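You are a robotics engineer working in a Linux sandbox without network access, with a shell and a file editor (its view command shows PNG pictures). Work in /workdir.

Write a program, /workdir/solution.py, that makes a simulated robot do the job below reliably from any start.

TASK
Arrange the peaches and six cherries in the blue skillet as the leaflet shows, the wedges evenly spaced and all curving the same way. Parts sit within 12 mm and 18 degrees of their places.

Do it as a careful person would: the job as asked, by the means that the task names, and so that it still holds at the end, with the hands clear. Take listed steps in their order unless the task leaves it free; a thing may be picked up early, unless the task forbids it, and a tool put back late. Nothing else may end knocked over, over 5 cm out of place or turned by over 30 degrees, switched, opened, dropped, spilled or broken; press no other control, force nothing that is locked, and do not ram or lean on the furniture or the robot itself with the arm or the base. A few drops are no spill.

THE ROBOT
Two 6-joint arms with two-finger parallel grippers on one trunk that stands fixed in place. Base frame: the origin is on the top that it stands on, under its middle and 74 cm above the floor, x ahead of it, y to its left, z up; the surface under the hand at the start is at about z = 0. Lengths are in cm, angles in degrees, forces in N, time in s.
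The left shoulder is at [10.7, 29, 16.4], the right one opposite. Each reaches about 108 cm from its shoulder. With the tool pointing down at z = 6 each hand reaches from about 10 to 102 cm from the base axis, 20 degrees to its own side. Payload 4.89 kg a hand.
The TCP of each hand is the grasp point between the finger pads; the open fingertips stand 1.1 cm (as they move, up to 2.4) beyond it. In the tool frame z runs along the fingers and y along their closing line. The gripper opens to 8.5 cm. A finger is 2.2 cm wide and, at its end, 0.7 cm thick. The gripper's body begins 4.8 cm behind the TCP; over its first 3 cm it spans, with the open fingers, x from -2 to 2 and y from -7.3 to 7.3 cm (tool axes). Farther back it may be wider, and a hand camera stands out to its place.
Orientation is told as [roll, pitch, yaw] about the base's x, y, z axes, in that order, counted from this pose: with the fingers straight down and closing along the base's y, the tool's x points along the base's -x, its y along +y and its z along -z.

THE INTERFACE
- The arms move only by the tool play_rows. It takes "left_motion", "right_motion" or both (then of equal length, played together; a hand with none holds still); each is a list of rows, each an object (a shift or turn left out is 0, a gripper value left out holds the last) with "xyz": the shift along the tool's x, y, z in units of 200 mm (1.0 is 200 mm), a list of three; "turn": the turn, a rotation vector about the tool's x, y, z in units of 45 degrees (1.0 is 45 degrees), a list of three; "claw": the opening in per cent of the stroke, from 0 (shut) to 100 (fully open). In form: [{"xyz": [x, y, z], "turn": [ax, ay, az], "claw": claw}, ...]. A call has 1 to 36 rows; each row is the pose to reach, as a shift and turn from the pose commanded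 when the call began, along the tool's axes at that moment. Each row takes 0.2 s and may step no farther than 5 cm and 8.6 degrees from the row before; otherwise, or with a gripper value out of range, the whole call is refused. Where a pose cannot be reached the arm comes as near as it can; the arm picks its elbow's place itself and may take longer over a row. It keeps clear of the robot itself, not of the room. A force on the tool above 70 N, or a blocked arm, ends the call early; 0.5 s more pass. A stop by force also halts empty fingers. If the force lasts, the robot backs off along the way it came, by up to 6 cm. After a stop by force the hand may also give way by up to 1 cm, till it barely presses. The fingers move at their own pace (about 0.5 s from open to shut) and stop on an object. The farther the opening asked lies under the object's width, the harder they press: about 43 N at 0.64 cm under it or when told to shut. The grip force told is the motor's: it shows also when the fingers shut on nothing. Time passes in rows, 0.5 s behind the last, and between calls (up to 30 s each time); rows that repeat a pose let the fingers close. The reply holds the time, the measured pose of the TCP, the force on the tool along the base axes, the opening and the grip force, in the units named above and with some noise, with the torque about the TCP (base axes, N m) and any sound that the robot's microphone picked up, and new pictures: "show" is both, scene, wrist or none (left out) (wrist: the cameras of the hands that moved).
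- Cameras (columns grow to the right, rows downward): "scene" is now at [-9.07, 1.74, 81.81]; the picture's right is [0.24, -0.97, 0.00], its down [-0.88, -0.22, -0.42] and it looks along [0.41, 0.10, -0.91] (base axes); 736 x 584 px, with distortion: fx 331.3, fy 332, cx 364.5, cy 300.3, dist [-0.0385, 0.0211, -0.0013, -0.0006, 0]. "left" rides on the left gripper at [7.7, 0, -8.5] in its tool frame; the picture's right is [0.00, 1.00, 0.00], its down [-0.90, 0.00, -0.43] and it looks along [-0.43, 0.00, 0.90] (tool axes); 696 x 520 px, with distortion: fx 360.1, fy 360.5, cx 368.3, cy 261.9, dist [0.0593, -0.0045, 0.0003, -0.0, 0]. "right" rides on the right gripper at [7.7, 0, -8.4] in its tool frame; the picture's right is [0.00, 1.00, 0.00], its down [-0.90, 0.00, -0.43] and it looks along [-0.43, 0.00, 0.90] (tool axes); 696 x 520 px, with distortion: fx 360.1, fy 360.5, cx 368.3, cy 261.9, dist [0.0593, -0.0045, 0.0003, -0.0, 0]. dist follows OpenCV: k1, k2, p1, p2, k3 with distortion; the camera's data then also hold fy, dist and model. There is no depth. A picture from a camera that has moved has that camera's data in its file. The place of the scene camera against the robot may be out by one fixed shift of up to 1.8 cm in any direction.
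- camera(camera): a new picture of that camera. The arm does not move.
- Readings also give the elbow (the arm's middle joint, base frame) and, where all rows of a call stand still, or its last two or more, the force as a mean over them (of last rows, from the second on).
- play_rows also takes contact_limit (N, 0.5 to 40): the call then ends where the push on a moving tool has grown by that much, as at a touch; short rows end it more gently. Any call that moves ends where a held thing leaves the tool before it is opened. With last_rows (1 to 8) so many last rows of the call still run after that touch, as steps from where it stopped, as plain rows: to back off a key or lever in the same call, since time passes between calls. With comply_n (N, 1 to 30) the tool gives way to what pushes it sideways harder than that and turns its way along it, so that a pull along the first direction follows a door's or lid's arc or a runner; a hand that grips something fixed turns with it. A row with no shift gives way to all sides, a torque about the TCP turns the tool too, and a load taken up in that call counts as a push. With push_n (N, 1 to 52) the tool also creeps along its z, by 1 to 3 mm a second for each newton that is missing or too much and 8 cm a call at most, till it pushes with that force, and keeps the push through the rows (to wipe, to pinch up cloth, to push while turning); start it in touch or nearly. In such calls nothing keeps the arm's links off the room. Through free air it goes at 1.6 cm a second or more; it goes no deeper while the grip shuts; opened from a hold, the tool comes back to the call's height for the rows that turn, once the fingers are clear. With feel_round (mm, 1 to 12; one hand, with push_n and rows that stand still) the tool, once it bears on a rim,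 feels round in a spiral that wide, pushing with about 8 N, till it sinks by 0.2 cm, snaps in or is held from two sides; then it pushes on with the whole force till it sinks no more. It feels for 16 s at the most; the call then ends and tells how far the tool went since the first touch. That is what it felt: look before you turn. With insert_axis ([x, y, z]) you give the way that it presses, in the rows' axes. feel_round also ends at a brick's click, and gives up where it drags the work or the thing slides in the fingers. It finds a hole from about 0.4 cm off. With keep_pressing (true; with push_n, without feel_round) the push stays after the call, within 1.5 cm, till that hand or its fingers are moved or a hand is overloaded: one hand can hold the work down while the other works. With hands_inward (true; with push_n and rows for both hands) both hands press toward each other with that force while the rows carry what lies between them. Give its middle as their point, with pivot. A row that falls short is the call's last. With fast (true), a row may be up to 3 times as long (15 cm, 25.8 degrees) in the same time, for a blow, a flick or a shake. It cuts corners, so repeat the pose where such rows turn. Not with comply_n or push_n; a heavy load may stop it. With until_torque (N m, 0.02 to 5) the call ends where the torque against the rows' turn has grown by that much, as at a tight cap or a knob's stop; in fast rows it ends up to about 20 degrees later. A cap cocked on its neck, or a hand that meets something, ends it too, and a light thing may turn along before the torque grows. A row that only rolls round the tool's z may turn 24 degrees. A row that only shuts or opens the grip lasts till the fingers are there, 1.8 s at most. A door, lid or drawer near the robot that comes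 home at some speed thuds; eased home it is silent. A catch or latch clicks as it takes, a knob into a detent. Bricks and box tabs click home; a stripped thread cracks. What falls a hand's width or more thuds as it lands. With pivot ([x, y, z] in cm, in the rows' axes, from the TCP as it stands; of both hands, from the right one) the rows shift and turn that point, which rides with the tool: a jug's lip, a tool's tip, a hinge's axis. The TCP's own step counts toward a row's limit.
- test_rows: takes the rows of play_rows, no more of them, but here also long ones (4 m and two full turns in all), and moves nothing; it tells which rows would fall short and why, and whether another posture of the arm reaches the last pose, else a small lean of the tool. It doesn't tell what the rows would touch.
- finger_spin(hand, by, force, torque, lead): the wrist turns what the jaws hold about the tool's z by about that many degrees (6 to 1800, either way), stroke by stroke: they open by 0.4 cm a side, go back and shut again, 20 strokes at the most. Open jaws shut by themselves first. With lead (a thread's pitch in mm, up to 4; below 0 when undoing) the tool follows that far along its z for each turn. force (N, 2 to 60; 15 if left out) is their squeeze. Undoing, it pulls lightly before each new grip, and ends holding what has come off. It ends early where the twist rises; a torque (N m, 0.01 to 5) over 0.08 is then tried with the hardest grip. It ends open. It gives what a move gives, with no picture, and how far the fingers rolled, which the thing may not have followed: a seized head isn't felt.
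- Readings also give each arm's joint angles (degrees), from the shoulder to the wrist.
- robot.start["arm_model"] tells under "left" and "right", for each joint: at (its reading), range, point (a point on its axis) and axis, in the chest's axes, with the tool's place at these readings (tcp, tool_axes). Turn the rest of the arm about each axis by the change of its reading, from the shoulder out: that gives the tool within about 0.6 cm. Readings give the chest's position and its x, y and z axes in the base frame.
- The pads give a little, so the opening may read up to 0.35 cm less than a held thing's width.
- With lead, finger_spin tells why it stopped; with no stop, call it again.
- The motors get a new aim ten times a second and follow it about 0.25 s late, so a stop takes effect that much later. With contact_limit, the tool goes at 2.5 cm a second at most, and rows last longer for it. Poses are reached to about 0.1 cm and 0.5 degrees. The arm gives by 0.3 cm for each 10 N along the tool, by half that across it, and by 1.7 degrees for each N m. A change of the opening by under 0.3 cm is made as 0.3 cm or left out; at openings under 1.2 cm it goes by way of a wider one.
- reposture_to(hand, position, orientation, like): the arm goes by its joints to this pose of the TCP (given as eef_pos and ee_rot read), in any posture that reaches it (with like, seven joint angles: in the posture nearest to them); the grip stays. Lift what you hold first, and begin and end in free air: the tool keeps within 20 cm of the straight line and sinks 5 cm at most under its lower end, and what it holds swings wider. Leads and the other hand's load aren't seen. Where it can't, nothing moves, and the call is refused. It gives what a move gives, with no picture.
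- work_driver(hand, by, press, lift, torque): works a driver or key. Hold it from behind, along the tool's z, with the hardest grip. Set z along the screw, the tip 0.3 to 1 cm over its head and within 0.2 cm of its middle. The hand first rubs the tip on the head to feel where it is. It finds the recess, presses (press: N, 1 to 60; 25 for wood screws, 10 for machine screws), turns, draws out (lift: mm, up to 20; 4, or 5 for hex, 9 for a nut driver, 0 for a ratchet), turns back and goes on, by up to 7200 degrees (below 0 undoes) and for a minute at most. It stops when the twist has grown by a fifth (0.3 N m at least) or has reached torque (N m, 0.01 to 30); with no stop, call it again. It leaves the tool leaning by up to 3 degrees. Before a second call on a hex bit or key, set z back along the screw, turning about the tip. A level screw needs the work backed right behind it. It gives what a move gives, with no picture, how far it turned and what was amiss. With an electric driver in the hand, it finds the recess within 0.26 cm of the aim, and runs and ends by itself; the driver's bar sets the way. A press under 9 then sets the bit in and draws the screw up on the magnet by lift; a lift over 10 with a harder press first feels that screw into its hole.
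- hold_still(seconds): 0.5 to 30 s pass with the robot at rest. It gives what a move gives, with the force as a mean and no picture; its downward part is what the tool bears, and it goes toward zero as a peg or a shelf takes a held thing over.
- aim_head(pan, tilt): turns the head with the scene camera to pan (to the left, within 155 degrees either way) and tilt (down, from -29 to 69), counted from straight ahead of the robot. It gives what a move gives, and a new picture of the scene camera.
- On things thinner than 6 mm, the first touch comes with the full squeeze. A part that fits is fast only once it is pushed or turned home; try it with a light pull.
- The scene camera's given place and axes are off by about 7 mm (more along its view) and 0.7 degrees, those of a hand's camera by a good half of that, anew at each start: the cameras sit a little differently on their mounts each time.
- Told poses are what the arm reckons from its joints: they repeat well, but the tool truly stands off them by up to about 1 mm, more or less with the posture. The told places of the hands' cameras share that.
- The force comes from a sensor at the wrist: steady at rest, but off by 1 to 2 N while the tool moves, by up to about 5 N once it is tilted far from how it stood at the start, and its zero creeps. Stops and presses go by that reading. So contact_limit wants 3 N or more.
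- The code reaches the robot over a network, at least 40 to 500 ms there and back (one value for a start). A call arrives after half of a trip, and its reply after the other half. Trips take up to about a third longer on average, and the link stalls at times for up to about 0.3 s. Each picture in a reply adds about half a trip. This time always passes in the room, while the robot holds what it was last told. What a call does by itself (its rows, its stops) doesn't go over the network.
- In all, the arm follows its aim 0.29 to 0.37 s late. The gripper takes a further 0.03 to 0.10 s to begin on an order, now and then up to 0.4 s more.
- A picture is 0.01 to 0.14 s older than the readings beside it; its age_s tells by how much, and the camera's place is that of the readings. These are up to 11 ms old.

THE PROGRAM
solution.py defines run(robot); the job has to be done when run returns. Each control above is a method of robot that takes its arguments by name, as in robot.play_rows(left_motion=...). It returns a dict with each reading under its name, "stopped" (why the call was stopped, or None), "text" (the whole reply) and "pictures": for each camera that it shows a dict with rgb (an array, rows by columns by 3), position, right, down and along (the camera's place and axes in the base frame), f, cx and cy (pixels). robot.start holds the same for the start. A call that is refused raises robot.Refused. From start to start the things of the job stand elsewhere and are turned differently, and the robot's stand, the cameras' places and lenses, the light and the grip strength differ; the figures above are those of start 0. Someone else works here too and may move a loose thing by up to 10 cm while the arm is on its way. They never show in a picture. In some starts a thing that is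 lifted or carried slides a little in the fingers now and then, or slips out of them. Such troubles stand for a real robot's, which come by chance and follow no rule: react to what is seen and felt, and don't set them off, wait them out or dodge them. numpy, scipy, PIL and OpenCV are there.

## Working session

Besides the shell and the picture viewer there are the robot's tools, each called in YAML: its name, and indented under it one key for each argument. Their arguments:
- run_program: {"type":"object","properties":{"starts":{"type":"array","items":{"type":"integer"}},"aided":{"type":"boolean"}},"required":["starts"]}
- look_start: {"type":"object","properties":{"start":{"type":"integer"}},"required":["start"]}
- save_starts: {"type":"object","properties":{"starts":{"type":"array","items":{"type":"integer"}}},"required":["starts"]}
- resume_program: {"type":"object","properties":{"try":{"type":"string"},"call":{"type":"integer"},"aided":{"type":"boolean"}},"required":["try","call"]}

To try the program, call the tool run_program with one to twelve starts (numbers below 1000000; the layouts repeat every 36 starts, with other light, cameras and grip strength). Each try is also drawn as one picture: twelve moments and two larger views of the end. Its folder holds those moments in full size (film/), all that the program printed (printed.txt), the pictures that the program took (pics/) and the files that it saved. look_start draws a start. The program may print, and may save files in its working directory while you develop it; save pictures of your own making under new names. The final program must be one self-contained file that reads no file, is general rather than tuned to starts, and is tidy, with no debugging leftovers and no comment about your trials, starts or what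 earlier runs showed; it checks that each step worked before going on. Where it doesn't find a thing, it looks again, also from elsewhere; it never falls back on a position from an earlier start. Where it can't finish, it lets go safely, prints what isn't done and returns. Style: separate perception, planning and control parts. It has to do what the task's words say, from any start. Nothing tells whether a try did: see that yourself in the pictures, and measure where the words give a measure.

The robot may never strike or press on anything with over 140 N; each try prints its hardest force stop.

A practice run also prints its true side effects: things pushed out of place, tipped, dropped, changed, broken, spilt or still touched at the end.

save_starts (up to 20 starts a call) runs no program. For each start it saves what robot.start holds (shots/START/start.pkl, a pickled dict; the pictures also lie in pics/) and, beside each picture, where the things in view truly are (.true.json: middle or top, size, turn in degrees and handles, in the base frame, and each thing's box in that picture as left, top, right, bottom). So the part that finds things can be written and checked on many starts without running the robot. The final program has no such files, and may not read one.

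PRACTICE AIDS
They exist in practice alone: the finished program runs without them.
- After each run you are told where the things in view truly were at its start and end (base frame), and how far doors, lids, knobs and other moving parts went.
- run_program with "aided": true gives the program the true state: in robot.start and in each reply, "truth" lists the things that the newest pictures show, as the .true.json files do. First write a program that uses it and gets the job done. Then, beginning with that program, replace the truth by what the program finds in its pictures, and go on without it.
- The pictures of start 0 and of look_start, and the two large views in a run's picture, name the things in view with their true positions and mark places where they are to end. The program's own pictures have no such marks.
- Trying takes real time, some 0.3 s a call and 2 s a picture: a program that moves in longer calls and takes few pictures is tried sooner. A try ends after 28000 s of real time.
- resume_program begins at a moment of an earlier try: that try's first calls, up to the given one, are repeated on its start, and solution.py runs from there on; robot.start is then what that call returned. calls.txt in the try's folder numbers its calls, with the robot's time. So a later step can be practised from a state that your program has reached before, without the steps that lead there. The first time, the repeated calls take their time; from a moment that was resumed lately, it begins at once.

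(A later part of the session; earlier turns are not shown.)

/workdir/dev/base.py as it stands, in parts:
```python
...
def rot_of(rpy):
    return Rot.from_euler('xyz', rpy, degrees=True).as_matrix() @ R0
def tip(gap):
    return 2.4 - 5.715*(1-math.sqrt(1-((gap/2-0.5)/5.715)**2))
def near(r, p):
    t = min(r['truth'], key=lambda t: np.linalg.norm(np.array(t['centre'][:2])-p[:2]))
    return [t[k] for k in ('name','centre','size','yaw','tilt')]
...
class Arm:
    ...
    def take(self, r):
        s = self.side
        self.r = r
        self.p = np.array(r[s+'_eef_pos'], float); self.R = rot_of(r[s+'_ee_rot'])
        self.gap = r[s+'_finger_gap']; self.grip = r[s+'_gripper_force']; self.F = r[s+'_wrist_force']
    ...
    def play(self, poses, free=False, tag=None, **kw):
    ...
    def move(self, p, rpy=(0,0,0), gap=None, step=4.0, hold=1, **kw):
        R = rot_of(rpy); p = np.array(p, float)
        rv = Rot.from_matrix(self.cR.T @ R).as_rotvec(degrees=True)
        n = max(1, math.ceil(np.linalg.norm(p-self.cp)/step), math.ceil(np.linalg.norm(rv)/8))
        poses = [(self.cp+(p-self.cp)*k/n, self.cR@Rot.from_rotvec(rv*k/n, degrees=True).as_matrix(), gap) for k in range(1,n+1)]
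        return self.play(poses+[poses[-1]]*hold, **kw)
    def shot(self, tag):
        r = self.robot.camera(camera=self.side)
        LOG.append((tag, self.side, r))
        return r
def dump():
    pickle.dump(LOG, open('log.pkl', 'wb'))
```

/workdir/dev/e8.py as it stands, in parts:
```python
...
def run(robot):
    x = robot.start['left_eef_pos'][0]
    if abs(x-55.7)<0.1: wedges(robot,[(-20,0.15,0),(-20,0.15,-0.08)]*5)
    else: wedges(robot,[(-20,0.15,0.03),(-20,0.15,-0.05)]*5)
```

run_program:
  starts: [0]
  aided: true

```text
start 0: the program ran to its end; ended at 297 s after 170 calls; force stops 0; side effects: pw wedge broken; pw wedge broken; pw wedge broken; pw wedge broken; pw wedge broken; pw wedge broken; picture: runs/013_start0/film.png
truly, at the start (base frame, cm): peach wedge middle [35.4, 42.4, 1.1], turned -12.0 degrees; peach wedge middle [34.2, 37.0, 1.1], turned -8.0 degrees; peach wedge middle [33.1, 31.6, 1.1], turned -18.0 degrees; peach wedge middle [31.9, 26.2, 1.1], turned -9.0 degrees; peach wedge middle [30.7, 20.9, 1.1], turned -11.0 degrees; peach wedge middle [44.4, 40.4, 1.1], turned -18.0 degrees; peach wedge middle [43.2, 35.0, 1.1], turned -7.0 degrees; peach wedge middle [42.1, 29.6, 1.1], turned -15.0 degrees; peach wedge middle [40.9, 24.3, 1.1], turned -15.0 degrees; peach wedge middle [39.7, 18.9, 1.1], turned -7.0 degrees; peach half middle [14.7, -14.0, 1.7], turned -54.0 degrees; candied cherry middle [16.3, -20.4, 1.3], turned -54.0 degrees; candied cherry middle [18.9, -24.0, 1.3], turned -4.0 degrees; candied cherry middle [21.4, -27.6, 1.3], turned 46.0 degrees; candied cherry middle [20.2, -17.6, 1.3], turned 96.0 degrees; candied cherry middle [22.8, -21.2, 1.3], turned 146.0 degrees
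truly, at the end (base frame, cm): peach wedge middle [35.4, 42.4, 1.1], turned -12.0 degrees; peach wedge middle [34.2, 36.9, 1.1], turned -8.0 degrees; peach wedge middle [33.1, 31.6, 1.1], turned -18.0 degrees; peach wedge middle [31.9, 26.1, 1.1], turned -9.0 degrees; peach wedge middle [30.7, 20.8, 1.1], turned -11.0 degrees; peach wedge middle [44.4, 40.3, 1.1], turned -18.0 degrees; peach wedge middle [43.2, 35.0, 1.1], turned -7.0 degrees; peach wedge middle [42.0, 29.6, 1.1], turned -14.0 degrees; peach wedge middle [40.9, 24.3, 1.1], turned -14.0 degrees; peach wedge middle [39.7, 18.8, 1.1], turned -7.0 degrees; peach half middle [14.7, -14.0, 1.7], turned -54.0 degrees; candied cherry middle [16.3, -20.4, 1.3], turned -54.0 degrees; candied cherry middle [18.9, -24.0, 1.3], turned -4.0 degrees; candied cherry middle [21.4, -27.6, 1.3], turned 46.0 degrees; candied cherry middle [20.2, -17.6, 1.3], turned 96.0 degrees; candied cherry middle [22.8, -21.2, 1.3], turned 146.0 degrees
l None err [-0.   -0.03 -0.03] gap 1.58 grip 0.0 F [-0.4, 0.2, 0.2] stopped in row 2 (left hand): the held thing left the tool; the commanded pose is now the 
RES -25 0.15 g1.45 1 4 19 1.55/4.1/1.9 1.55/4.6/1.9 1.55/5.0/1.9 1.55/3.9/1.9 1.58/0.0/2.1! h1.58/0.1 h1.58/0.1 h1.58/0.1
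l None err [-0.03 -0.05  0.03] gap 1.39 grip 0.0 F [0.5, -0.2, 0.2] stopped in row 6 (left hand): the held thing left the tool; the commanded pose is now the 
RES -25 0.15 g1.40 3 0 19 1.39/0.0/2.7! h1.39/0.1 h1.39/0.0 h1.39/0.0
l None err [ 0.03  0.04 -0.01] gap 1.72 grip 0.0 F [0.5, 0.4, 1.0] stopped in row 2 (left hand): the held thing left the tool; the commanded pose is now the 
RES -25 0.15 g1.45 1 3 19 1.55/3.5/2.1 1.55/3.9/1.9 1.55/4.3/1.9 1.72/0.0/2.1! h1.39/0.0 h1.39/0.0 h1.39/0.0
l None err [ 0.04 -0.03  0.01] gap 1.72 grip 0.0 F [0.1, 0.1, 0.3] stopped in row 2 (left hand): the held thing left the tool; the commanded pose is now the 
RES -25 0.15 g1.20 3 9 20 1.25/1.5/2.2 1.25/2.6/2.1 1.29/0.9/2.3 1.25/2.0/2.8 1.25/1.2/2.1 1.25/0.3/2.0 h1.25/0.7 h1.25/0.5 h1.25/0.8
l None err [ 0.01 -0.03  0.02] gap 1.45 grip 0.0 F [0.2, -0.1, 0.7] stopped in row 2 (left hand): the held thing left the tool; the commanded pose is now the 
RES -25 0.15 g1.45 1 0 21 1.45/0.0/2.0! h1.45/0.0 h1.45/0.0 h1.45/0.0
l None err [-0.01 -0.07  0.02] gap 1.49 grip 0.0 F [0.1, -0.2, 0.7] stopped in row 6 (left hand): the held thing left the tool; the commanded pose is now the 
RES -25 0.15 g1.45 3 6 21 1.55/4.1/2.7 1.55/4.5/2.7 1.55/4.3/2.7 1.55/3.7/2.7 1.55/3.3/2.3 1.49/0.0/2.7! h1.49/0.1 h1.49/0.0 h1.49/0.0
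RES -25 0.15 g1.40 1 0 18 1.35/41.6/1.2 h1.35/0.1 h1.35/0.1 h1.35/0.1
RES -25 0.15 g1.45 3 1 20 1.55/4.3/2.7 1.12/0.0/2.7 h1.39/0.1 h1.39/0.0 h1.39/0.2
l None err [-0.01 -0.08  0.03] gap 1.45 grip 0.0 F [0.1, -0.6, 0.7] stopped in row 2 (left hand): the held thing left the tool; the commanded pose is now the 
l None err [-0.03  0.04 -0.  ] gap 1.16 grip 0.0 F [0.4, -0.8, 0.8] stopped in row 2 (left hand): the held thing left the tool; the commanded pose is now the 
RES -25 0.15 g1.20 1 2 14 1.29/2.5/1.5 1.29/3.3/1.8 1.16/0.0/2.1! h1.16/0.1 h1.16/0.0 h1.16/0.1
RES -25 0.15 g1.45 3 0 21 1.45/0.0/2.7 h1.45/0.3 h1.45/0.0 h1.45/0.1
END [19, 19, 19, 20, 21, 21, 18, 20, 14, 21]
```

```bash
cd /workdir; cat > dev/e11.py <<'EOF'
def wedges(robot, cases):
    L = Arm(robot,'left')
    T = robot.start['truth']
    L.move(L.p+[0,0,8],free=True,gap=0); print('shut',L.grip); L.move([36,28,20],free=True,gap=3.2); L.shot('x')
    W = [t for t in T if t['name']=='peach wedge']
    for t, (phi,h,g,wide) in zip(W, cases):
        c = np.array(t['centre']); y = t['yaw']
        rpy=(phi,0,y); R=rot_of(rpy); ey=np.array([-math.sin(math.radians(y)),math.cos(math.radians(y)),0])
        def tcp(g):
            mid = np.array([c[0],c[1],0])+ey*0.4
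            mid[2] = 0.5+h+(g/2+0.7)*abs(math.sin(math.radians(phi)))
            return mid - R[:,2]*tip(g)
        L.move(tcp(3.2)+[0,0,3],rpy,gap=3.2,free=True)
        L.move(tcp(3.2),rpy,step=1)
        p=tcp(1.6)
        L.play([(tcp(3.2),R,2.2),(tcp(2.2),R,2.2),(p,R,2.2),(p,R,2.2)])
        out=[]; F=[]; G=[]
        for k in range(24):
            r=L.robot.play_rows(left_motion=[{'claw':wide/8.5*100},{'claw':g/8.5*100}]); L.take(r)
            tr=near(r,c)[-1]
            out.append('%.2f/%.1f/%d%s'%(L.gap,L.grip,tr,'!' if r['stopped'] else '')); F.append(L.grip); G.append(L.gap)
            if tr<24: break
        L.play([(p,R,2.2),(tcp(2.8),R,2.8),(tcp(2.8)+[0,0,1],R),(tcp(2.8)+[0,0,4],R)])
        print('RES g%.2f w%.1f n%d'%(g,wide,k+1),'F',np.percentile(F,[0,50,100]).round(1),'gap %.2f'%np.mean(G),out[0],'..',' '.join(out[-3:]))
    L.move([36,28,20]); r=L.shot('end')
    print('END',[near(r,np.array(t['centre']))[-1] for t in W])
def run(robot):
    wedges(robot,[(-25,0.15,g,w) for g in (1.40,1.36,1.32,1.28,1.24) for w in (1.9,2.4)])
EOF
cat dev/base.py dev/e11.py > solution.py
```

```text
(no output)
```

run_program:
  starts: [0,15]
  aided: true

```text
start 0: the program ran to its end; ended at 101 s after 60 calls; force stops 0; side effects: pw wedge broken; pw wedge broken; picture: runs/014_start0/film.png
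truly, at the start (base frame, cm): peach wedge middle [35.4, 42.4, 1.1], turned -12.0 degrees; peach wedge middle [34.2, 37.0, 1.1], turned -8.0 degrees; peach wedge middle [33.1, 31.6, 1.1], turned -18.0 degrees; peach wedge middle [31.9, 26.2, 1.1], turned -9.0 degrees; peach wedge middle [30.7, 20.9, 1.1], turned -11.0 degrees; peach wedge middle [44.4, 40.4, 1.1], turned -18.0 degrees; peach wedge middle [43.2, 35.0, 1.1], turned -7.0 degrees; peach wedge middle [42.1, 29.6, 1.1], turned -15.0 degrees; peach wedge middle [40.9, 24.3, 1.1], turned -15.0 degrees; peach wedge middle [39.7, 18.9, 1.1], turned -7.0 degrees; peach half middle [14.7, -14.0, 1.7], turned -54.0 degrees; candied cherry middle [16.3, -20.4, 1.3], turned -54.0 degrees; candied cherry middle [18.9, -24.0, 1.3], turned -4.0 degrees; candied cherry middle [21.4, -27.6, 1.3], turned 46.0 degrees; candied cherry middle [20.2, -17.6, 1.3], turned 96.0 degrees; candied cherry middle [22.8, -21.2, 1.3], turned 146.0 degrees
truly, at the end (base frame, cm): peach wedge middle [35.4, 42.3, 1.1], turned -12.0 degrees; peach wedge middle [34.3, 37.0, 1.1], turned -8.0 degrees; peach wedge middle [33.1, 31.6, 1.1], turned -18.0 degrees; peach wedge middle [32.0, 26.2, 1.1], turned -9.0 degrees; peach wedge middle [30.7, 20.9, 1.1], turned -11.0 degrees; peach wedge middle [44.4, 40.3, 1.1], turned -18.0 degrees; peach wedge middle [43.2, 35.0, 1.1], turned -7.0 degrees; peach wedge middle [42.0, 29.6, 1.1], turned -15.0 degrees; peach wedge middle [40.9, 24.2, 1.1], turned -15.0 degrees; peach wedge middle [39.7, 18.9, 1.1], turned -7.0 degrees; peach half middle [14.7, -14.0, 1.7], turned -54.0 degrees; candied cherry middle [16.3, -20.4, 1.3], turned -54.0 degrees; candied cherry middle [18.9, -24.0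, 1.3], turned -4.0 degrees; candied cherry middle [21.4, -27.6, 1.3], turned 46.0 degrees; candied cherry middle [20.2, -17.6, 1.3], turned 96.0 degrees; candied cherry middle [22.8, -21.2, 1.3], turned 146.0 degrees
shut 34.8
RES g1.40 w1.9 n1 F [35.4 35.4 35.4] gap 1.39 1.39/35.4/22 .. 1.39/35.4/22
RES g1.40 w2.4 n1 F [0.1 0.1 0.1] gap 1.58 1.58/0.1/20! .. 1.58/0.1/20!
RES g1.36 w1.9 n2 F [6.3 7.  7.8] gap 1.54 1.55/6.3/24 .. 1.55/6.3/24 1.52/7.8/23
RES g1.36 w2.4 n2 F [6.2 7.3 8.4] gap 1.54 1.55/6.2/24 .. 1.55/6.2/24 1.52/8.4/23
RES g1.32 w1.9 n4 F [6.5 7.8 8.8] gap 1.53 1.55/6.5/24 .. 1.52/7.6/24 1.52/8.0/24 1.52/8.8/23
RES g1.32 w2.4 n1 F [8.6 8.6 8.6] gap 1.49 1.49/8.6/23 .. 1.49/8.6/23
RES g1.28 w1.9 n1 F [11.2 11.2 11.2] gap 1.52 1.52/11.2/23 .. 1.52/11.2/23
RES g1.28 w2.4 n1 F [8.2 8.2 8.2] gap 1.52 1.52/8.2/23 .. 1.52/8.2/23
RES g1.24 w1.9 n1 F [9.7 9.7 9.7] gap 1.45 1.45/9.7/23 .. 1.45/9.7/23
RES g1.24 w2.4 n1 F [9.7 9.7 9.7] gap 1.49 1.49/9.7/23 .. 1.49/9.7/23
END [20, 20, 25, 25, 25, 25, 25, 25, 24, 24]

start 15: the program ran to its end; ended at 221 s after 146 calls; force stops 0; side effects: pw wedge broken; picture: runs/014_start15/film.png
truly, at the start (base frame, cm): peach wedge middle [35.1, 52.9, 1.1], turned -2.0 degrees; peach wedge middle [34.9, 47.4, 1.1], turned 2.0 degrees; peach wedge middle [34.7, 42.0, 1.1], turned -8.0 degrees; peach wedge middle [34.5, 36.5, 1.1], turned 1.0 degrees; peach wedge middle [34.3, 31.0, 1.1], turned -1.0 degrees; peach wedge middle [44.3, 52.6, 1.1], turned -8.0 degrees; peach wedge middle [44.1, 47.1, 1.1], turned 3.0 degrees; peach wedge middle [43.9, 41.6, 1.1], turned -5.0 degrees; peach wedge middle [43.7, 36.1, 1.1], turned -5.0 degrees; peach wedge middle [43.5, 30.6, 1.1], turned 3.0 degrees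; peach half middle [18.3, -15.2, 1.7], turned -65.0 degrees; candied cherry middle [18.8, -21.8, 1.3], turned -65.0 degrees; candied cherry middle [20.7, -25.8, 1.3], turned -15.0 degrees; candied cherry middle [22.5, -29.8, 1.3], turned 35.0 degrees; candied cherry middle [23.1, -19.8, 1.3], turned 85.0 degrees; candied cherry middle [25.0, -23.8, 1.3], turned 135.0 degrees
truly, at the end (base frame, cm): peach wedge middle [35.2, 52.9, 1.1], turned -2.0 degrees; peach wedge middle [34.9, 47.4, 1.1], turned 2.0 degrees; peach wedge middle [34.7, 42.0, 1.1], turned -8.0 degrees; peach wedge middle [34.5, 36.4, 1.1], turned 1.0 degrees; peach wedge middle [34.3, 30.9, 1.1], turned -1.0 degrees; peach wedge middle [44.3, 52.5, 1.1], turned -8.0 degrees; peach wedge middle [44.2, 47.1, 1.1], turned 2.0 degrees; peach wedge middle [43.9, 41.6, 1.1], turned -5.0 degrees; peach wedge middle [43.7, 36.0, 1.1], turned -5.0 degrees; peach wedge middle [43.5, 30.5, 1.1], turned 3.0 degrees; peach half middle [18.3, -15.2, 1.7], turned -65.0 degrees; candied cherry middle [18.8, -21.8, 1.3], turned -65.0 degrees; candied cherry middle [20.7, -25.8, 1.3], turned -15.0 degrees; candied cherry middle [22.5, -29.8, 1.3], turned 35.0 degrees; candied cherry middle [23.1, -19.8, 1.3], turned 85.0 degrees; candied cherry middle [25.0, -23.8, 1.3], turned 135.0 degrees
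shut 22.2
RES g1.40 w1.9 n17 F [1.3 3.7 6.5] gap 1.57 1.57/3.5/24 .. 1.57/3.5/24 1.57/3.7/24 1.44/1.3/22!
RES g1.40 w2.4 n1 F [0. 0. 0.] gap 1.41 1.41/0.0/20! .. 1.41/0.0/20!
RES g1.36 w1.9 n11 F [ 3.8  5.4 11.6] gap 1.53 1.57/4.6/24 .. 1.52/3.8/24 1.52/4.3/24 1.52/11.6/23
RES g1.36 w2.4 n11 F [2.5 3.7 5. ] gap 1.51 1.52/3.1/24 .. 1.52/3.3/24 1.52/3.7/24 1.44/2.5/23
RES g1.32 w1.9 n8 F [4.9 6.2 7.4] gap 1.52 1.52/4.9/24 .. 1.52/7.4/24 1.52/5.2/24 1.52/6.3/23
RES g1.32 w2.4 n24 F [5.7 6.1 7.8] gap 1.57 1.57/7.8/24 .. 1.57/5.7/24 1.57/6.3/24 1.57/6.0/24
RES g1.28 w1.9 n24 F [5.7 7.4 8.4] gap 1.52 1.52/7.7/24 .. 1.52/7.9/24 1.52/6.6/24 1.52/7.9/23
RES g1.28 w2.4 n1 F [7.2 7.2 7.2] gap 1.57 1.57/7.2/23 .. 1.57/7.2/23
RES g1.24 w1.9 n1 F [8. 8. 8.] gap 1.52 1.52/8.0/23 .. 1.52/8.0/23
RES g1.24 w2.4 n3 F [ 8.1  8.9 10.4] gap 1.54 1.52/8.1/24 .. 1.52/8.1/24 1.57/8.9/24 1.52/10.4/23
END [23, 20, 25, 24, 25, 25, 25, 25, 25, 25]
```

```bash
cd /workdir; python -c "
import json,glob,numpy as np
for s in range(36):
    T={}
    for f in glob.glob(f'shots/{s}/pics/*.true.json'):
        d=json.load(open(f)); d=d if isinstance(d,list) else d.get('things',d)
        for t in d: T[(t['name'],tuple(t.get('centre',t.get('middle'))))]=t
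    W=np.array([k[1] for k in T if k[0]=='peach wedge'])
    print(s,len(W),np.linalg.norm(W[:,:2]-[6,42],axis=1).min().round(1) if len(W) else None, end=' | ')
"
cat > dev/e12.py <<'EOF'
def run(robot):
    rng=np.random.default_rng(int(robot.start['left_eef_pos'][0]*100))
    L = Arm(robot,'left')
    L.move(L.p+[0,0,8],free=True,gap=0); shut=L.grip; L.move([36,28,22],free=True,gap=3.0); r=robot.camera(camera='scene'); r=L.shot('x')
    T=robot.start['truth']+r['truth']; W=[]
    for t in T:
        if t['name']=='peach wedge' and all(np.linalg.norm(np.subtract(t['centre'],w['centre']))>1 for w in W) and np.hypot(t['centre'][0]-6,t['centre'][1]-42)>27: W.append(t)
    D=[]
    for t in W:
        c=np.array(t['centre']); y=t['yaw']
        for k in range(10):
            phi=float(rng.choice([-22,-25,-28])); h=0.15; g=float(rng.uniform(1.20,1.42))+(phi+25)*0.015
            off=rng.normal(0,0.1); yy=y+rng.normal(0,2); 
            rpy=(phi,0,yy); R=rot_of(rpy); ey=np.array([-math.sin(math.radians(yy)),math.cos(math.radians(yy)),0])
            ex=np.array([ey[1],-ey[0],0])*rng.normal(0,0.1)
            def tcp(g):
                mid = np.array([c[0],c[1],0])+ey*(0.3+off)+ex
                mid[2] = 0.5+h+(g/2+0.7)*abs(math.sin(math.radians(phi)))
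                return mid - R[:,2]*tip(g)
            L.move(tcp(3.0)+[0,0,2.6],rpy,gap=3.0,free=True)
            if k==0: L.shot('x')
            p=tcp(1.55)
            L.play([(tcp(3)+[0,0,1],R),(tcp(3),R),(tcp(3),R,2.3),(tcp(2.3),R,2.3),(tcp(1.9),R,1.9),(p,R,1.9),(p,R,1.9)])
            r=L.play([(p,R,g)]); a=[L.gap,L.grip,L.F[2],float(L.p[2]-p[2])]
            r=L.play([(p+[0,0,0.5],R),(p+[0,0,1.5],R),(p+[0,0,2.5],R),(p+[0,0,2.5],R)]); b=[L.gap,L.grip]+near(r,c)[1][2:]
            if r['stopped']: L.play([(p+[0,0,1],R,2.6)]*2)
            else: L.play([(p+[0,0,1],R),(p+[0,0,0.1],R),(p+[0,0,0.1],R),(p+[0,0,0.1],R,2.6)])
            r=L.play([(tcp(2.6)+[0,0,0.2],R,2.6),(tcp(2.6)+[0,0,1],R),(tcp(2.6)+[0,0,2.6],R)])
            n=near(r,c)
            D.append([shut,phi,g,off,k]+a+b+[n[-1]])
            if n[-1]<24 or n[-1]>26 or np.linalg.norm(np.subtract(n[1],t['centre']))>1.2: break
            c=np.array(n[1]); y=n[3]
    json.dump(D,open('D.json','w'))
    D=np.array(D); print('RES shut',shut,'n',len(D),'dent',(D[:,-1]<24).sum(),'not lifted',(D[:,-2]<2.5).sum())
EOF
sed -i 's/^        if tag or r\[.stopped.\]:/        if tag:/' dev/base.py; cat dev/base.py dev/e12.py > solution.py
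```

```text
0 10 28.6 | 1 10 24.1 | 2 9 19.5 | 3 10 25.3 | 4 10 22.6 | 5 9 22.0 | 6 10 24.2 | 7 9 17.6 | 8 10 24.9 | 9 10 23.8 | 10 10 19.2 | 11 10 18.5 | 12 10 24.2 | 13 10 28.8 | 14 10 22.1 | 15 10 28.7 | 16 10 21.1 | 17 10 23.8 | 18 9 21.1 | 19 10 15.7 | 20 10 23.4 | 21 9 16.9 | 22 10 22.0 | 23 10 18.6 | 24 10 18.8 | 25 10 21.5 | 26 10 25.9 | 27 10 21.4 | 28 9 19.6 | 29 10 18.7 | 30 8 21.1 | 31 10 24.1 | 32 10 20.9 | 33 10 15.9 | 34 10 16.0 | 35 10 17.4 | 
```

run_program:
  starts: [0,13,15,26]
  aided: true

```text
start 0: the program ran to its end; ended at 466 s after 272 calls; force stops 0; side effects: pw wedge broken; pw wedge broken; pw wedge broken; pw wedge broken; pw wedge broken; picture: runs/015_start0/film.png
truly, at the start (base frame, cm): peach wedge middle [35.4, 42.4, 1.1], turned -12.0 degrees; peach wedge middle [34.2, 37.0, 1.1], turned -8.0 degrees; peach wedge middle [33.1, 31.6, 1.1], turned -18.0 degrees; peach wedge middle [31.9, 26.2, 1.1], turned -9.0 degrees; peach wedge middle [30.7, 20.9, 1.1], turned -11.0 degrees; peach wedge middle [44.4, 40.4, 1.1], turned -18.0 degrees; peach wedge middle [43.2, 35.0, 1.1], turned -7.0 degrees; peach wedge middle [42.1, 29.6, 1.1], turned -15.0 degrees; peach wedge middle [40.9, 24.3, 1.1], turned -15.0 degrees; peach wedge middle [39.7, 18.9, 1.1], turned -7.0 degrees; peach half middle [14.7, -14.0, 1.7], turned -54.0 degrees; candied cherry middle [16.3, -20.4, 1.3], turned -54.0 degrees; candied cherry middle [18.9, -24.0, 1.3], turned -4.0 degrees; candied cherry middle [21.4, -27.6, 1.3], turned 46.0 degrees; candied cherry middle [20.2, -17.6, 1.3], turned 96.0 degrees; candied cherry middle [22.8, -21.2, 1.3], turned 146.0 degrees
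truly, at the end (base frame, cm): peach wedge middle [35.4, 41.0, 1.1], turned -6.0 degrees; peach wedge middle [33.9, 35.8, 1.1], turned -11.0 degrees; peach wedge middle [32.5, 30.4, 1.1], turned -16.0 degrees; peach wedge middle [31.9, 26.1, 1.1], turned -6.0 degrees; peach wedge middle [30.8, 20.9, 1.1], turned -9.0 degrees; peach wedge middle [44.2, 39.4, 1.1], turned -14.0 degrees; peach wedge middle [43.1, 33.8, 1.1], turned -9.0 degrees; peach wedge middle [41.6, 28.5, 1.1], turned -14.0 degrees; peach wedge middle [40.8, 23.8, 1.1], turned -14.0 degrees; peach wedge middle [39.2, 17.6, 1.1], turned -16.0 degrees; peach half middle [14.7, -14.0, 1.7], turned -54.0 degrees; candied cherry middle [16.3, -20.4, 1.3], turned -54.0 degrees; candied cherry middle [18.9, -24.0, 1.3], turned -4.0 degrees; candied cherry middle [21.4, -27.6, 1.3], turned 46.0 degrees; candied cherry middle [20.2, -17.6, 1.3], turned 96.0 degrees; candied cherry middle [22.8, -21.2, 1.3], turned 146.0 degrees
RES shut 34.8 n 43 dent 5 not lifted 5

start 13: the program ran to its end; ended at 651 s after 428 calls; force stops 0; side effects: none; picture: runs/015_start13/film.png
truly, at the start (base frame, cm): peach wedge middle [34.7, 39.4, 1.1], turned 2.0 degrees; peach wedge middle [34.9, 33.9, 1.1], turned 7.0 degrees; peach wedge middle [35.2, 28.4, 1.1], turned -4.0 degrees; peach wedge middle [35.4, 22.9, 1.1], turned 6.0 degrees; peach wedge middle [35.7, 17.4, 1.1], turned 4.0 degrees; peach wedge middle [43.9, 39.8, 1.1], turned -3.0 degrees; peach wedge middle [44.1, 34.3, 1.1], turned 8.0 degrees; peach wedge middle [44.4, 28.8, 1.1], turned 0.0 degrees; peach wedge middle [44.6, 23.3, 1.1], turned 0.0 degrees; peach wedge middle [44.8, 17.8, 1.1], turned 8.0 degrees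; peach half middle [24.8, -20.9, 1.7], turned -93.0 degrees; candied cherry middle [22.0, -26.9, 1.3], turned -93.0 degrees; candied cherry middle [21.8, -31.3, 1.3], turned -43.0 degrees; candied cherry middle [21.6, -35.7, 1.3], turned 7.0 degrees; candied cherry middle [26.8, -27.2, 1.3], turned 57.0 degrees; candied cherry middle [26.6, -31.6, 1.3], turned 107.0 degrees
truly, at the end (base frame, cm): peach wedge middle [34.7, 38.1, 1.1], turned 6.0 degrees; peach wedge middle [34.9, 32.4, 1.1], turned 2.0 degrees; peach wedge middle [34.8, 27.2, 1.1], turned -5.0 degrees; peach wedge middle [35.4, 21.6, 1.1], turned 3.0 degrees; peach wedge middle [35.6, 16.2, 1.1], turned 2.0 degrees; peach wedge middle [43.7, 38.6, 1.1], turned -7.0 degrees; peach wedge middle [44.4, 33.2, 1.1], turned 17.0 degrees; peach wedge middle [44.4, 27.3, 1.1], turned -2.0 degrees; peach wedge middle [44.6, 21.9, 1.1], turned -3.0 degrees; peach wedge middle [45.0, 16.6, 1.1], turned 6.0 degrees; peach half middle [24.8, -20.9, 1.7], turned -93.0 degrees; candied cherry middle [22.0, -26.9, 1.3], turned -93.0 degrees; candied cherry middle [21.8, -31.3, 1.3], turned -43.0 degrees; candied cherry middle [21.6, -35.7, 1.3], turned 7.0 degrees; candied cherry middle [26.8, -27.2, 1.3], turned 57.0 degrees; candied cherry middle [26.6, -31.6, 1.3], turned 107.0 degrees
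RES shut 21.5 n 69 dent 0 not lifted 1

start 15: the program ran to its end; ended at 389 s after 260 calls; force stops 0; side effects: pw wedge broken; picture: runs/015_start15/film.png
truly, at the start (base frame, cm): peach wedge middle [35.1, 52.9, 1.1], turned -2.0 degrees; peach wedge middle [34.9, 47.4, 1.1], turned 2.0 degrees; peach wedge middle [34.7, 42.0, 1.1], turned -8.0 degrees; peach wedge middle [34.5, 36.5, 1.1], turned 1.0 degrees; peach wedge middle [34.3, 31.0, 1.1], turned -1.0 degrees; peach wedge middle [44.3, 52.6, 1.1], turned -8.0 degrees; peach wedge middle [44.1, 47.1, 1.1], turned 3.0 degrees; peach wedge middle [43.9, 41.6, 1.1], turned -5.0 degrees; peach wedge middle [43.7, 36.1, 1.1], turned -5.0 degrees; peach wedge middle [43.5, 30.6, 1.1], turned 3.0 degrees; peach half middle [18.3, -15.2, 1.7], turned -65.0 degrees; candied cherry middle [18.8, -21.8, 1.3], turned -65.0 degrees; candied cherry middle [20.7, -25.8, 1.3], turned -15.0 degrees; candied cherry middle [22.5, -29.8, 1.3], turned 35.0 degrees; candied cherry middle [23.1, -19.8, 1.3], turned 85.0 degrees; candied cherry middle [25.0, -23.8, 1.3], turned 135.0 degrees
truly, at the end (base frame, cm): peach wedge middle [35.0, 51.7, 1.1], turned -4.0 degrees; peach wedge middle [34.8, 46.2, 1.1], turned 1.0 degrees; peach wedge middle [34.4, 40.8, 1.1], turned -14.0 degrees; peach wedge middle [34.6, 35.2, 1.1], turned 6.0 degrees; peach wedge middle [34.4, 29.6, 1.1], turned 7.0 degrees; peach wedge middle [44.1, 51.4, 1.1], turned -10.0 degrees; peach wedge middle [44.3, 46.2, 1.1], turned 8.0 degrees; peach wedge middle [43.7, 40.3, 1.1], turned -10.0 degrees; peach wedge middle [43.3, 34.9, 1.1], turned -9.0 degrees; peach wedge middle [43.3, 29.4, 1.1], turned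 -3.0 degrees; peach half middle [18.3, -15.2, 1.7], turned -65.0 degrees; candied cherry middle [18.8, -21.8, 1.3], turned -65.0 degrees; candied cherry middle [20.7, -25.8, 1.3], turned -15.0 degrees; candied cherry middle [22.5, -29.8, 1.3], turned 35.0 degrees; candied cherry middle [23.1, -19.8, 1.3], turned 85.0 degrees; candied cherry middle [25.0, -23.8, 1.3], turned 135.0 degrees
RES shut 22.2 n 41 dent 1 not lifted 9

start 26: the program ran to its end; ended at 563 s after 355 calls; force stops 0; side effects: pw wedge broken; picture: runs/015_start26/film.png
truly, at the start (base frame, cm): peach wedge middle [30.8, 34.7, 1.1], turned 5.0 degrees; peach wedge middle [31.3, 29.2, 1.1], turned 10.0 degrees; peach wedge middle [31.8, 23.7, 1.1], turned -1.0 degrees; peach wedge middle [32.4, 18.2, 1.1], turned 9.0 degrees; peach wedge middle [32.9, 12.8, 1.1], turned 7.0 degrees; peach wedge middle [40.0, 35.5, 1.1], turned 0.0 degrees; peach wedge middle [40.5, 30.0, 1.1], turned 11.0 degrees; peach wedge middle [41.0, 24.6, 1.1], turned 3.0 degrees; peach wedge middle [41.5, 19.1, 1.1], turned 3.0 degrees; peach wedge middle [42.0, 13.6, 1.1], turned 11.0 degrees; peach half middle [40.9, -34.2, 1.7], turned -93.0 degrees; candied cherry middle [38.2, -40.3, 1.3], turned -93.0 degrees; candied cherry middle [38.0, -44.7, 1.3], turned -43.0 degrees; candied cherry middle [37.8, -49.1, 1.3], turned 7.0 degrees; candied cherry middle [43.0, -40.5, 1.3], turned 57.0 degrees; candied cherry middle [42.8, -44.9, 1.3], turned 107.0 degrees
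truly, at the end (base frame, cm): peach wedge middle [30.8, 34.6, 1.1], turned 5.0 degrees; peach wedge middle [31.5, 24.4, 1.1], turned 0.0 degrees; peach wedge middle [31.7, 22.0, 1.1], turned 11.0 degrees; peach wedge middle [32.5, 17.2, 1.1], turned 11.0 degrees; peach wedge middle [33.0, 11.7, 1.1], turned 12.0 degrees; peach wedge middle [40.7, 29.0, 1.1], turned 15.0 degrees; peach wedge middle [41.1, 23.3, 1.1], turned 2.0 degrees; peach wedge middle [41.5, 18.1, 1.1], turned -3.0 degrees; peach wedge middle [42.3, 12.2, 1.1], turned 16.0 degrees; peach half middle [40.9, -34.2, 1.7], turned -93.0 degrees; candied cherry middle [38.2, -40.3, 1.3], turned -93.0 degrees; candied cherry middle [38.0, -44.7, 1.3], turned -43.0 degrees; candied cherry middle [37.8, -49.1, 1.3], turned 7.0 degrees; candied cherry middle [43.0, -40.5, 1.3], turned 57.0 degrees; candied cherry middle [42.8, -44.9, 1.3], turned 107.0 degrees; candied cherry middle [42.6, -49.3, 1.3], turned 157.0 degrees
RES shut 27.5 n 57 dent 1 not lifted 10
```

```bash
cd /workdir; python -c "
import json,numpy as np
np.set_printoptions(precision=2,suppress=True,linewidth=200)
for s in (0,13,15,26):
    D=np.array(json.load(open(f'runs/015_start{s}/D.json')))
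    print('start',s,'shut phi g off k | gap F Fz dz | gap F z tilt')
    bad=(D[:,-1]<24)|(D[:,-2]<2.5)
    print(D[bad][:,1:])
    for phi in (-22,-25,-28):
        d=D[(D[:,1]==phi)&~bad]; 
        print(phi,len(d),'gap',d[:,5].mean().round(2),d[:,5].std().round(3),'F pct',np.percentile(d[:,6],[0,25,50,75,100]),'dF lift',(d[:,10]-d[:,6]).mean().round(2),'fit',np.polyfit(d[:,2],d[:,6],1),'Fz',d[:,7].mean().round(1),'t24',(d[:,-1]==24).sum())
"
```

```text
start 0 shut phi g off k | gap F Fz dz | gap F z tilt
[[-25.     1.37  -0.09   5.     1.35   0.1    0.6    0.01   1.35   0.     1.1   20.  ]
 [-22.     1.41   0.03   1.     1.58   0.1    0.4    0.02   1.29   0.1    1.1   18.  ]
 [-22.     1.44   0.06   0.     1.45   0.1    1.3   -0.05   1.45   0.     1.1   18.  ]
 [-25.     1.41  -0.04   2.     1.35   0.     1.2   -0.05   1.35   0.1    1.1   20.  ]
 [-28.     1.32  -0.06   1.     1.29   0.1    0.5    0.02   1.29   0.     1.1   16.  ]]
-22 17 gap 1.54 0.034 F pct [ 3.1  5.   6.5  9.  10.9] dF lift -0.08 fit [-26.87  43.43] Fz 1.5 t24 8
-25 10 gap 1.5 0.033 F pct [ 4.7   7.47  9.25 10.38 13.1 ] dF lift 0.01 fit [-22.22  37.23] Fz 1.1 t24 5
-28 11 gap 1.47 0.036 F pct [ 3.8   5.05  5.7   7.25 11.3 ] dF lift 0.0 fit [-29.55  44.22] Fz 2.4 t24 5
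start 13 shut phi g off k | gap F Fz dz | gap F z tilt
[[-22.     1.44  -0.02   9.     1.53   2.1    1.4    0.08   1.4    0.1    1.1   24.  ]]
-22 23 gap 1.61 0.021 F pct [2.8  4.6  5.8  6.75 9.6 ] dF lift 0.13 fit [-22.46  36.14] Fz 1.9 t24 0
-25 24 gap 1.56 0.025 F pct [3.   3.85 4.9  6.55 7.5 ] dF lift 0.02 fit [-20.35  32.16] Fz 2.4 t24 0
-28 21 gap 1.53 0.02 F pct [3.2 4.1 5.6 7.2 9.6] dF lift 0.17 fit [-21.88  33.45] Fz 2.4 t24 0
start 15 shut phi g off k | gap F Fz dz | gap F z tilt
[[-22.     1.42   0.12   2.     1.57   4.2    1.8    0.09   1.41   0.1    1.1   25.  ]
 [-22.     1.37   0.02   3.     1.6    4.9    1.3    0.03   1.41   0.     1.1   25.  ]
 [-22.     1.32  -0.11   0.     1.57   6.3    2.     0.06   1.28   0.     1.1   25.  ]
 [-22.     1.29  -0.01   1.     1.57   7.5    3.2    0.04   1.25   0.1    1.1   25.  ]
 [-22.     1.26  -0.19   2.     1.52   8.2    3.1    0.08   1.2    0.     1.1   25.  ]
 [-22.     1.26  -0.04   4.     1.52   8.1    3.3    0.1    1.15   0.     1.1   25.  ]
 [-25.     1.41  -0.09   2.     1.36   0.     0.6    0.04   1.36   0.1    1.1   20.  ]
 [-22.     1.3   -0.03   0.     1.52   6.2    2.8    0.12   1.28   0.1    1.1   25.  ]
 [-22.     1.28   0.     3.     1.57  10.     3.1    0.06   1.15   0.1    1.1   25.  ]]
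-22 6 gap 1.58 0.015 F pct [4.5  6.38 7.35 7.95 8.2 ] dF lift -1.93 fit [-22.12  36.86] Fz 1.2 t24 0
-25 13 gap 1.54 0.024 F pct [ 3.2  4.8  6.3  8.3 10.9] dF lift 0.02 fit [-32.08  48.93] Fz 1.2 t24 0
-28 13 gap 1.48 0.026 F pct [3.1 4.5 7.6 8.5 9.1] dF lift -0.31 fit [-34.04  49.3 ] Fz 2.5 t24 0
start 26 shut phi g off k | gap F Fz dz | gap F z tilt
[[-25.     1.24   0.05   0.     1.2    0.     0.5    3.68   1.2    0.1    1.1   25.  ]
 [-22.     1.39  -0.03   1.     1.4    0.     0.2    1.86   1.4    0.     1.1   25.  ]
 [-25.     1.29  -0.17   2.     1.28   0.     0.3    2.94   1.28   0.1    1.1   25.  ]
 [-22.     1.31  -0.21   3.     1.28   0.1    0.3    1.5    1.28   0.     1.1   25.  ]
 [-22.     1.28   0.12   4.     1.28   0.1    0.8    1.76   1.28   0.     1.1   25.  ]
 [-22.     1.28   0.03   5.     1.28   0.1    0.1    2.     1.28   0.     1.1   25.  ]
 [-25.     1.21  -0.02   6.     1.2    0.    -0.1    2.04   1.2    0.     1.1   25.  ]
 [-25.     1.2    0.18   7.     1.2    0.1   -0.5    2.2    1.2    0.     1.1   25.  ]
 [-28.     1.23   0.1    8.     1.2    0.    -0.2    2.09   1.2    0.1    1.1   25.  ]
 [-28.     1.22   0.09   9.     1.2    0.     0.5    1.28   1.2    0.1    1.1   25.  ]
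 [-25.     1.22   0.08   0.     1.52   6.8   25.4   -0.24   1.52   8.     2.9   22.  ]]
-22 16 gap 1.61 0.035 F pct [3.2  5.33 6.8  8.45 9.7 ] dF lift 0.11 fit [-27.41  43.61] Fz 1.5 t24 2
-25 13 gap 1.54 0.025 F pct [ 3.3  4.1  6.2  8.9 10.3] dF lift -0.18 fit [-30.82  46.5 ] Fz 1.6 t24 3
-28 17 gap 1.51 0.042 F pct [4.6 6.  6.5 7.7 9.8] dF lift 0.08 fit [-15.32  25.91] Fz 2.2 t24 2
```

```bash
cd /workdir; python -c "
import pickle,json,glob,collections,numpy as np
s=pickle.load(open('shots/0/start.pkl','rb'))
print(s.keys()); 
for side in ('left','right'):
    m=s['arm_model'][side]; print(side,json.dumps(m,default=lambda x:np.round(x,2).tolist())[:1500])
C=collections.Counter()
for f in glob.glob('shots/*/pics/*.true.json'):
    d=json.load(open(f)); d=d if isinstance(d,list) else d.get('things',d)
    for t in d: C[(t['name'],tuple(t['size']) if 'size' in t else None)]+=1
print(C)
"; head -c 1500 runs/008_start4/printed.txt
```

```text
dict_keys(['stopped', 'text', 'time', 'left_eef_pos', 'left_ee_rot', 'left_wrist_force', 'left_wrist_torque', 'left_finger_gap', 'left_gripper_force', 'left_joint angles', 'left_elbow', 'right_eef_pos', 'right_ee_rot', 'right_wrist_force', 'right_wrist_torque', 'right_finger_gap', 'right_gripper_force', 'right_joint angles', 'right_elbow', 'chest position', 'chest axes', 'head pan, tilt', 'pictures', 'arm_model'])
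left {"at": [-19.81, -0.33, 0.0, 103.36, 103.18, 90.06, -19.92], "range": [[-170.0, 170.0], [-95.0, 112.0], [0.0, 0.0], [2.0, 164.0], [-66.0, 273.0], [-170.0, 170.0], [-175.0, 175.0]], "point": [[6.0, 42.0, 0.0], [10.68, 29.02, 0.0], [10.68, 29.02, 0.0], [6.01, 41.26, 42.5], [41.94, 54.2, 33.66], [46.24, 42.25, 33.66], [55.67, 45.66, 23.68]], "axis": [[0.0, 0.0, -1.0], [-0.3389, 0.9408, 0.0], [0.0, 0.0, 0.0], [-0.3389, 0.9408, 0.0], [0.3389, -0.9408, 0.0], [0.9408, 0.3389, 0.0025], [-0.002, -0.0018, 1.0]], "slides": [false, false, false, false, false, false, false], "tcp": [55.7, 45.69, 9.48], "tool_axes": [[-1.0, 0.0019, -0.002], [0.0019, 1.0, 0.0018], [0.002, 0.0018, -1.0]]}
right {"at": [26.75, 19.77, 0.0, 81.5, 101.28, 90.02, 26.73], "range": [[-170.0, 170.0], [-95.0, 112.0], [0.0, 0.0], [2.0, 164.0], [-66.0, 273.0], [-170.0, 170.0], [-175.0, 175.0]], "point": [[6.0, -42.0, 0.0], [-0.21, -29.68, 0.0], [-0.21, -29.68, 0.0], [18.52, -34.9, 40.0], [52.86, -17.6, 32.33], [47.14, -6.26, 32.33], [56.07, -1.76, 22.34]], "axis": [[0.0, 0.0, 1.0], [-0.45, 0.893, 0.0], [0.0, 0.0, 0.0], [-0.45, 0.893, 0.0], [0.45, -0.893, 0.0], [-0.893, -0.45, -0.0002], [0.0003, -0.0002, -1.0]], "slides": [false, false, false, false, false, false, false], "tcp": [56.08, -1.77, 8.13], "tool_axes": [[-1.0, -0.0003, -0.0003], [-0.0003, 1.0, -0.0002], [0.0003, -0.0002, -1.0]]}
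Counter({('peach wedge', (6.2, 2.6, 2.1)): 1056, ('candied cherry', (1.9, 1.9, 1.7)): 558, ('peach half', (5.6, 5.6, 2.3)): 108, ('blue skillet', (39.5, 27.4, 5.9)): 3, ('peach cake leaflet', (42.0, 19.3, 26.5)): 3})
[28.9, -38.3, 3] (0, 0, 0) {'stopped': None, 'text': "right hand would fall short: row 1 (row 1: the arm would meet the robot's body; short by 1.3 cm and 0.0 degrees; no clear posture reaches the last pose from here; it does with the tool turned by [-11.0, 11.0, 0.0] degrees about the base axes)", 'right hand would fall short': "row 1 (row 1: the arm would meet the robot's body; short by 1.3 cm and 0.0 degrees; no clear posture reaches the last pose from here; it does with the tool turned by [-11.0, 11.0, 0.0] degrees about the base axes)"} 0.1582939624786377
[28.9, -38.3, 3] (0, 0, 90) {'stopped': None, 'text': "right hand would fall short: row 1 (row 1: the arm would meet the robot's body; short by 1.2 cm and 5.0 degrees; no clear posture reaches the last pose from here; it does with the tool turned by [0.0, -15.0, 0.0] degrees about the base axes)", 'right hand would fall short': "row 1 (row 1: the arm would meet the robot's body; short by 1.2 cm and 5.0 degrees; no clear posture reaches the last pose from here; it does with the tool turned by [0.0, -15.0, 0.0] degrees about the base axes)"} 0.1712045669555664
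[28.9, -38.3, 3] (0, 0, -90) {'stopped': None, 'text': "right hand would fall short: row 1 (row 1: the arm would meet the robot's body; short by 1.2 cm and 5.0 degrees; no clear posture reaches the last pose from here; it does with the tool turned by [0.0, 15.0, 0.0] degrees about the base axes)", 'right hand would fall short': "row 1 (row 1: the arm would meet the r
```

```bash
cd /workdir; cat > tmp/kin.py <<'EOF'
import numpy as np, pickle, json, glob
from scipy.spatial.transform import Rotation as Rot
R0=np.diag([-1.,1,-1])
def rot_of(rpy): return Rot.from_euler('xyz',rpy,degrees=True).as_matrix()@R0
def axrot(a,t):
    K=np.array([[0,-a[2],a[1]],[a[2],0,-a[0]],[-a[1],a[0],0]])
    return np.eye(3)+np.sin(t)*K+(1-np.cos(t))*K@K
class Kin:
    J=[0,1,3,4,5,6]
    def __init__(s,start,side):
        m=start['arm_model'][side]; c=np.array(start['chest position'])
        s.q0=np.array(m['at'])[s.J]; s.P=np.array(m['point'])[s.J]+c; s.A=np.array(m['axis'])[s.J]; s.A/=np.linalg.norm(s.A,axis=1)[:,None]
        s.tcp=np.array(m['tcp'])+c; s.R=np.array(m['tool_axes']).T; s.range=np.array(m['range'])[s.J]
    def fk(s,q):
        R=np.eye(3); t=np.zeros(3); P=[];A=[]
        for i in range(6):
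            p=R@s.P[i]+t; a=R@s.A[i]; P.append(p); A.append(a)
            Q=axrot(a,np.radians(q[i]-s.q0[i])); R=Q@R; t=Q@(t-p)+p
        return R@s.tcp+t,R@s.R,np.array(P),np.array(A)
    def ik(s,p,R,q):
        q=np.array(q,float)
        for it in range(60):
            pp,RR,P,A=s.fk(q)
            e=np.r_[p-pp,30*Rot.from_matrix(R@RR.T).as_rotvec()]
            if np.linalg.norm(e)<0.01: return q
            J=np.vstack([np.cross(A,pp-P).T,30*A.T])
            d=np.degrees(np.linalg.solve(J.T@J+0.5*np.eye(6),J.T@e))
            q+=d*min(1,20/np.abs(d).max())
        return None
def things(s):
    T={}
    for f in glob.glob(f'/workdir/shots/{s}/pics/*.true.json'):
        d=json.load(open(f)); d=d if isinstance(d,list) else d.get('things',d)
        for t in d: T[(t['name'],tuple(t.get('centre',t.get('middle'))))]=t
    return list(T.values())
EOF
python -c "
import sys; sys.path.insert(0,'tmp')
from kin import *
np.set_printoptions(precision=0,suppress=True,linewidth=200)
st=pickle.load(open('shots/0/start.pkl','rb')); K={s:Kin(st,s) for s in ('left','right')}
print(K['left'].fk(K['left'].q0)[:2]); print(things(0)[0]); print([t for s in range(36) for t in things(s) if 'skil' in t['name'] or 'leaf' in t['name']])
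def q4(side,c,yaw,pitch,phi=-27):
    R=Rot.from_euler('xyz',(phi,0,yaw),degrees=True).as_matrix()@R0@axrot([0,1,0],np.radians(pitch))
    p=np.array([c[0],c[1],1.4])-R[:,2]*2.4
    q=K[side].ik(p,R,[0,0,110,110,90,0] if side=='left' else [60,30,60,100,90,60]); return np.nan if q is None else q[2]
for s in range(36):
    W=[t for t in things(s) if t['name']=='peach wedge']
    out=[]
    for t in W:
        c=t['centre']; a=q4('left',c,t['yaw'],0)
        if not a<156:
            need=[min([p for p in range(0,50,5) if min(np.nan_to_num([q4('left',c,t['yaw'],p),q4('left',c,t['yaw'],-p)],nan=200))<156]+[99])]
            r=q4('right',c,t['yaw'],0)
            out.append('(%.0f,%.0f) L%.0f p%d R%.0f'%(c[0],c[1],a,need[0],r))
    print(s,'; '.join(out))
"
```

```text
(array([56., 46., 26.]), array([[-1.,  0.,  0.],
       [ 0.,  1.,  0.],
       [-0.,  0., -1.]]))
{'name': 'peach wedge', 'centre': [35.4, 42.4, 1.1], 'size': [6.2, 2.6, 2.1], 'yaw': -12.0, 'tilt': 25, 'foot_top_z': [-0.4, 2.6]}
[{'name': 'blue skillet', 'centre': [39.2, -6.9, 3.0], 'size': [39.5, 27.4, 5.9], 'yaw': -42.0, 'tilt': 0, 'foot_top_z': [0.0, 5.9], 'handles': [[49.4, -16.0, 4.6]]}, {'name': 'peach cake leaflet', 'centre': [59.9, 14.6, 13.3], 'size': [42.0, 19.3, 26.5], 'yaw': -89.0, 'tilt': 0, 'foot_top_z': [0.0, 26.5], 'box': [-7, 154, 523, 470]}]
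0 
1 (30,37) L157 p5 Rnan; (30,31) L158 p5 R26
2 (25,38) L159 p10 Rnan; (24,32) L160 p10 R25; (23,27) L163 p15 R50; (22,22) L164 p15 R66
3 (28,24) L159 p5 R55; (26,19) L158 p5 R70
4 (27,34) L158 p5 Rnan; (26,29) L157 p5 R41; (24,23) L162 p10 R59; (23,18) L161 p10 R73
5 (28,39) L161 p10 Rnan; (29,34) L160 p10 R8; (30,29) L164 p15 R44; (31,23) L162 p10 R60
6 (30,37) L157 p5 Rnan; (29,26) L160 p10 R50; (28,20) L160 p5 R65
7 (22,34) Lnan p25 R25; (23,29) L163 p20 R45; (24,24) L167 p25 R63; (25,18) L167 p20 R75; (31,36) L161 p10 Rnan; (32,31) L159 p5 R29; (33,26) L159 p5 R50; (34,20) L159 p5 R67
8 (31,38) L156 p5 Rnan; (31,32) L158 p5 R18
9 (30,39) L158 p5 Rnan; (30,34) L161 p10 R13; (31,28) L158 p5 R38; (32,23) L161 p10 R59; (33,18) L157 p5 R71
10 (24,36) L159 p10 Rnan; (23,31) L160 p10 R33; (22,26) L163 p15 R54; (20,20) L164 p15 R69
11 (24,40) L160 p10 Rnan; (24,34) L162 p15 R14; (24,29) L162 p15 R42; (24,23) L165 p20 R61; (24,18) L164 p15 R74
12 (28,31) L156 p5 R26; (24,21) L160 p10 R65; (22,16) L160 p5 R79
13 
14 (28,46) L157 p5 Rnan; (29,41) L157 p5 Rnan; (30,36) L162 p10 Rnan; (32,30) L162 p10 R36
15 
16 (27,40) L160 p10 Rnan; (28,35) L163 p15 R14; (29,29) L161 p10 R39; (30,24) L164 p15 R60; (30,18) L161 p10 R72
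17 (27,27) L159 p10 R48; (25,21) L160 p10 R64
18 (27,38) L158 p5 Rnan; (26,33) L158 p5 R17; (26,28) L162 p15 R47; (25,22) L163 p15 R63
19 (21,38) L160 p15 Rnan; (19,33) L162 p20 R28; (28,30) L157 p5 R33
20 (26,28) L158 p5 R41; (24,23) L159 p10 R60
21 (22,37) L162 p25 Rnan; (23,31) L163 p20 R36; (23,26) L165 p25 R57; (24,20) L167 p20 R70; (31,38) L158 p5 Rnan; (32,32) L158 p5 R18; (32,27) L158 p5 R45; (33,21) L159 p5 R63
22 (27,36) L158 p5 Rnan; (26,30) L158 p5 R35; (25,25) L162 p10 R55; (24,19) L162 p10 R70
23 (24,38) L159 p10 Rnan; (23,32) L161 p15 R27
24 (24,36) L161 p15 Rnan; (24,30) L163 p20 R39; (23,25) L163 p15 R56; (23,19) L166 p20 R72; (23,14) L163 p15 R84; (33,30) L157 p5 R31
25 (26,33) L156 p5 R18; (24,28) L161 p10 R46; (23,22) L162 p10 R63
26 (31,35) L158 p5 Rnan; (31,29) L161 p10 R39; (32,24) L157 p5 R54; (32,18) L158 p5 R70
27 (27,45) L156 p5 Rnan; (28,40) L160 p10 Rnan; (29,34) L159 p10 Rnan; (30,29) L163 p15 R43; (31,24) L162 p10 R58
28 (23,33) L159 p10 R23; (21,28) L161 p15 R48
29 (25,40) L156 p5 Rnan; (23,35) L160 p10 Rnan; (22,30) L161 p10 R41; (20,24) L164 p20 R59; (19,19) L165 p15 R73; (28,16) L157 p5 R74
30 (24,31) L163 p20 R38; (25,25) L166 p25 R59; (26,20) L167 p20 R72; (31,38) L160 p10 Rnan; (33,33) L159 p5 R16; (34,28) L158 p5 R43; (35,22) L159 p5 R62
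31 (30,44) L156 p5 Rnan; (32,33) L160 p10 R18; (33,28) L160 p10 R43
32 (23,30) L160 p10 R39; (21,25) L161 p10 R58
33 (21,37) Lnan p30 R10; (23,32) Lnan p30 R43; (25,26) L165 p25 R55; (27,21) L169 p25 R71; (29,16) L165 p20 R81; (30,40) L159 p10 Rnan; (32,35) L163 p15 R20; (34,30) L161 p10 R38; (35,25) L159 p5 R54; (37,20) L157 p5 R70
34 (20,34) Lnan p30 R25; (21,29) Lnan p30 R50; (22,23) L165 p25 R63; (23,18) L169 p25 R77; (24,12) L164 p20 R88; (29,36) L159 p10 Rnan; (30,30) L163 p15 R38; (31,25) L161 p10 R53; (32,20) L159 p5 R67; (33,14) L156 p5 R81
35 (23,41) L159 p10 Rnan; (23,35) L162 p15 Rnan; (22,30) L162 p15 R39; (22,24) L164 p20 R59; (21,19) L166 p20 R73; (30,18) L157 p5 R70
```

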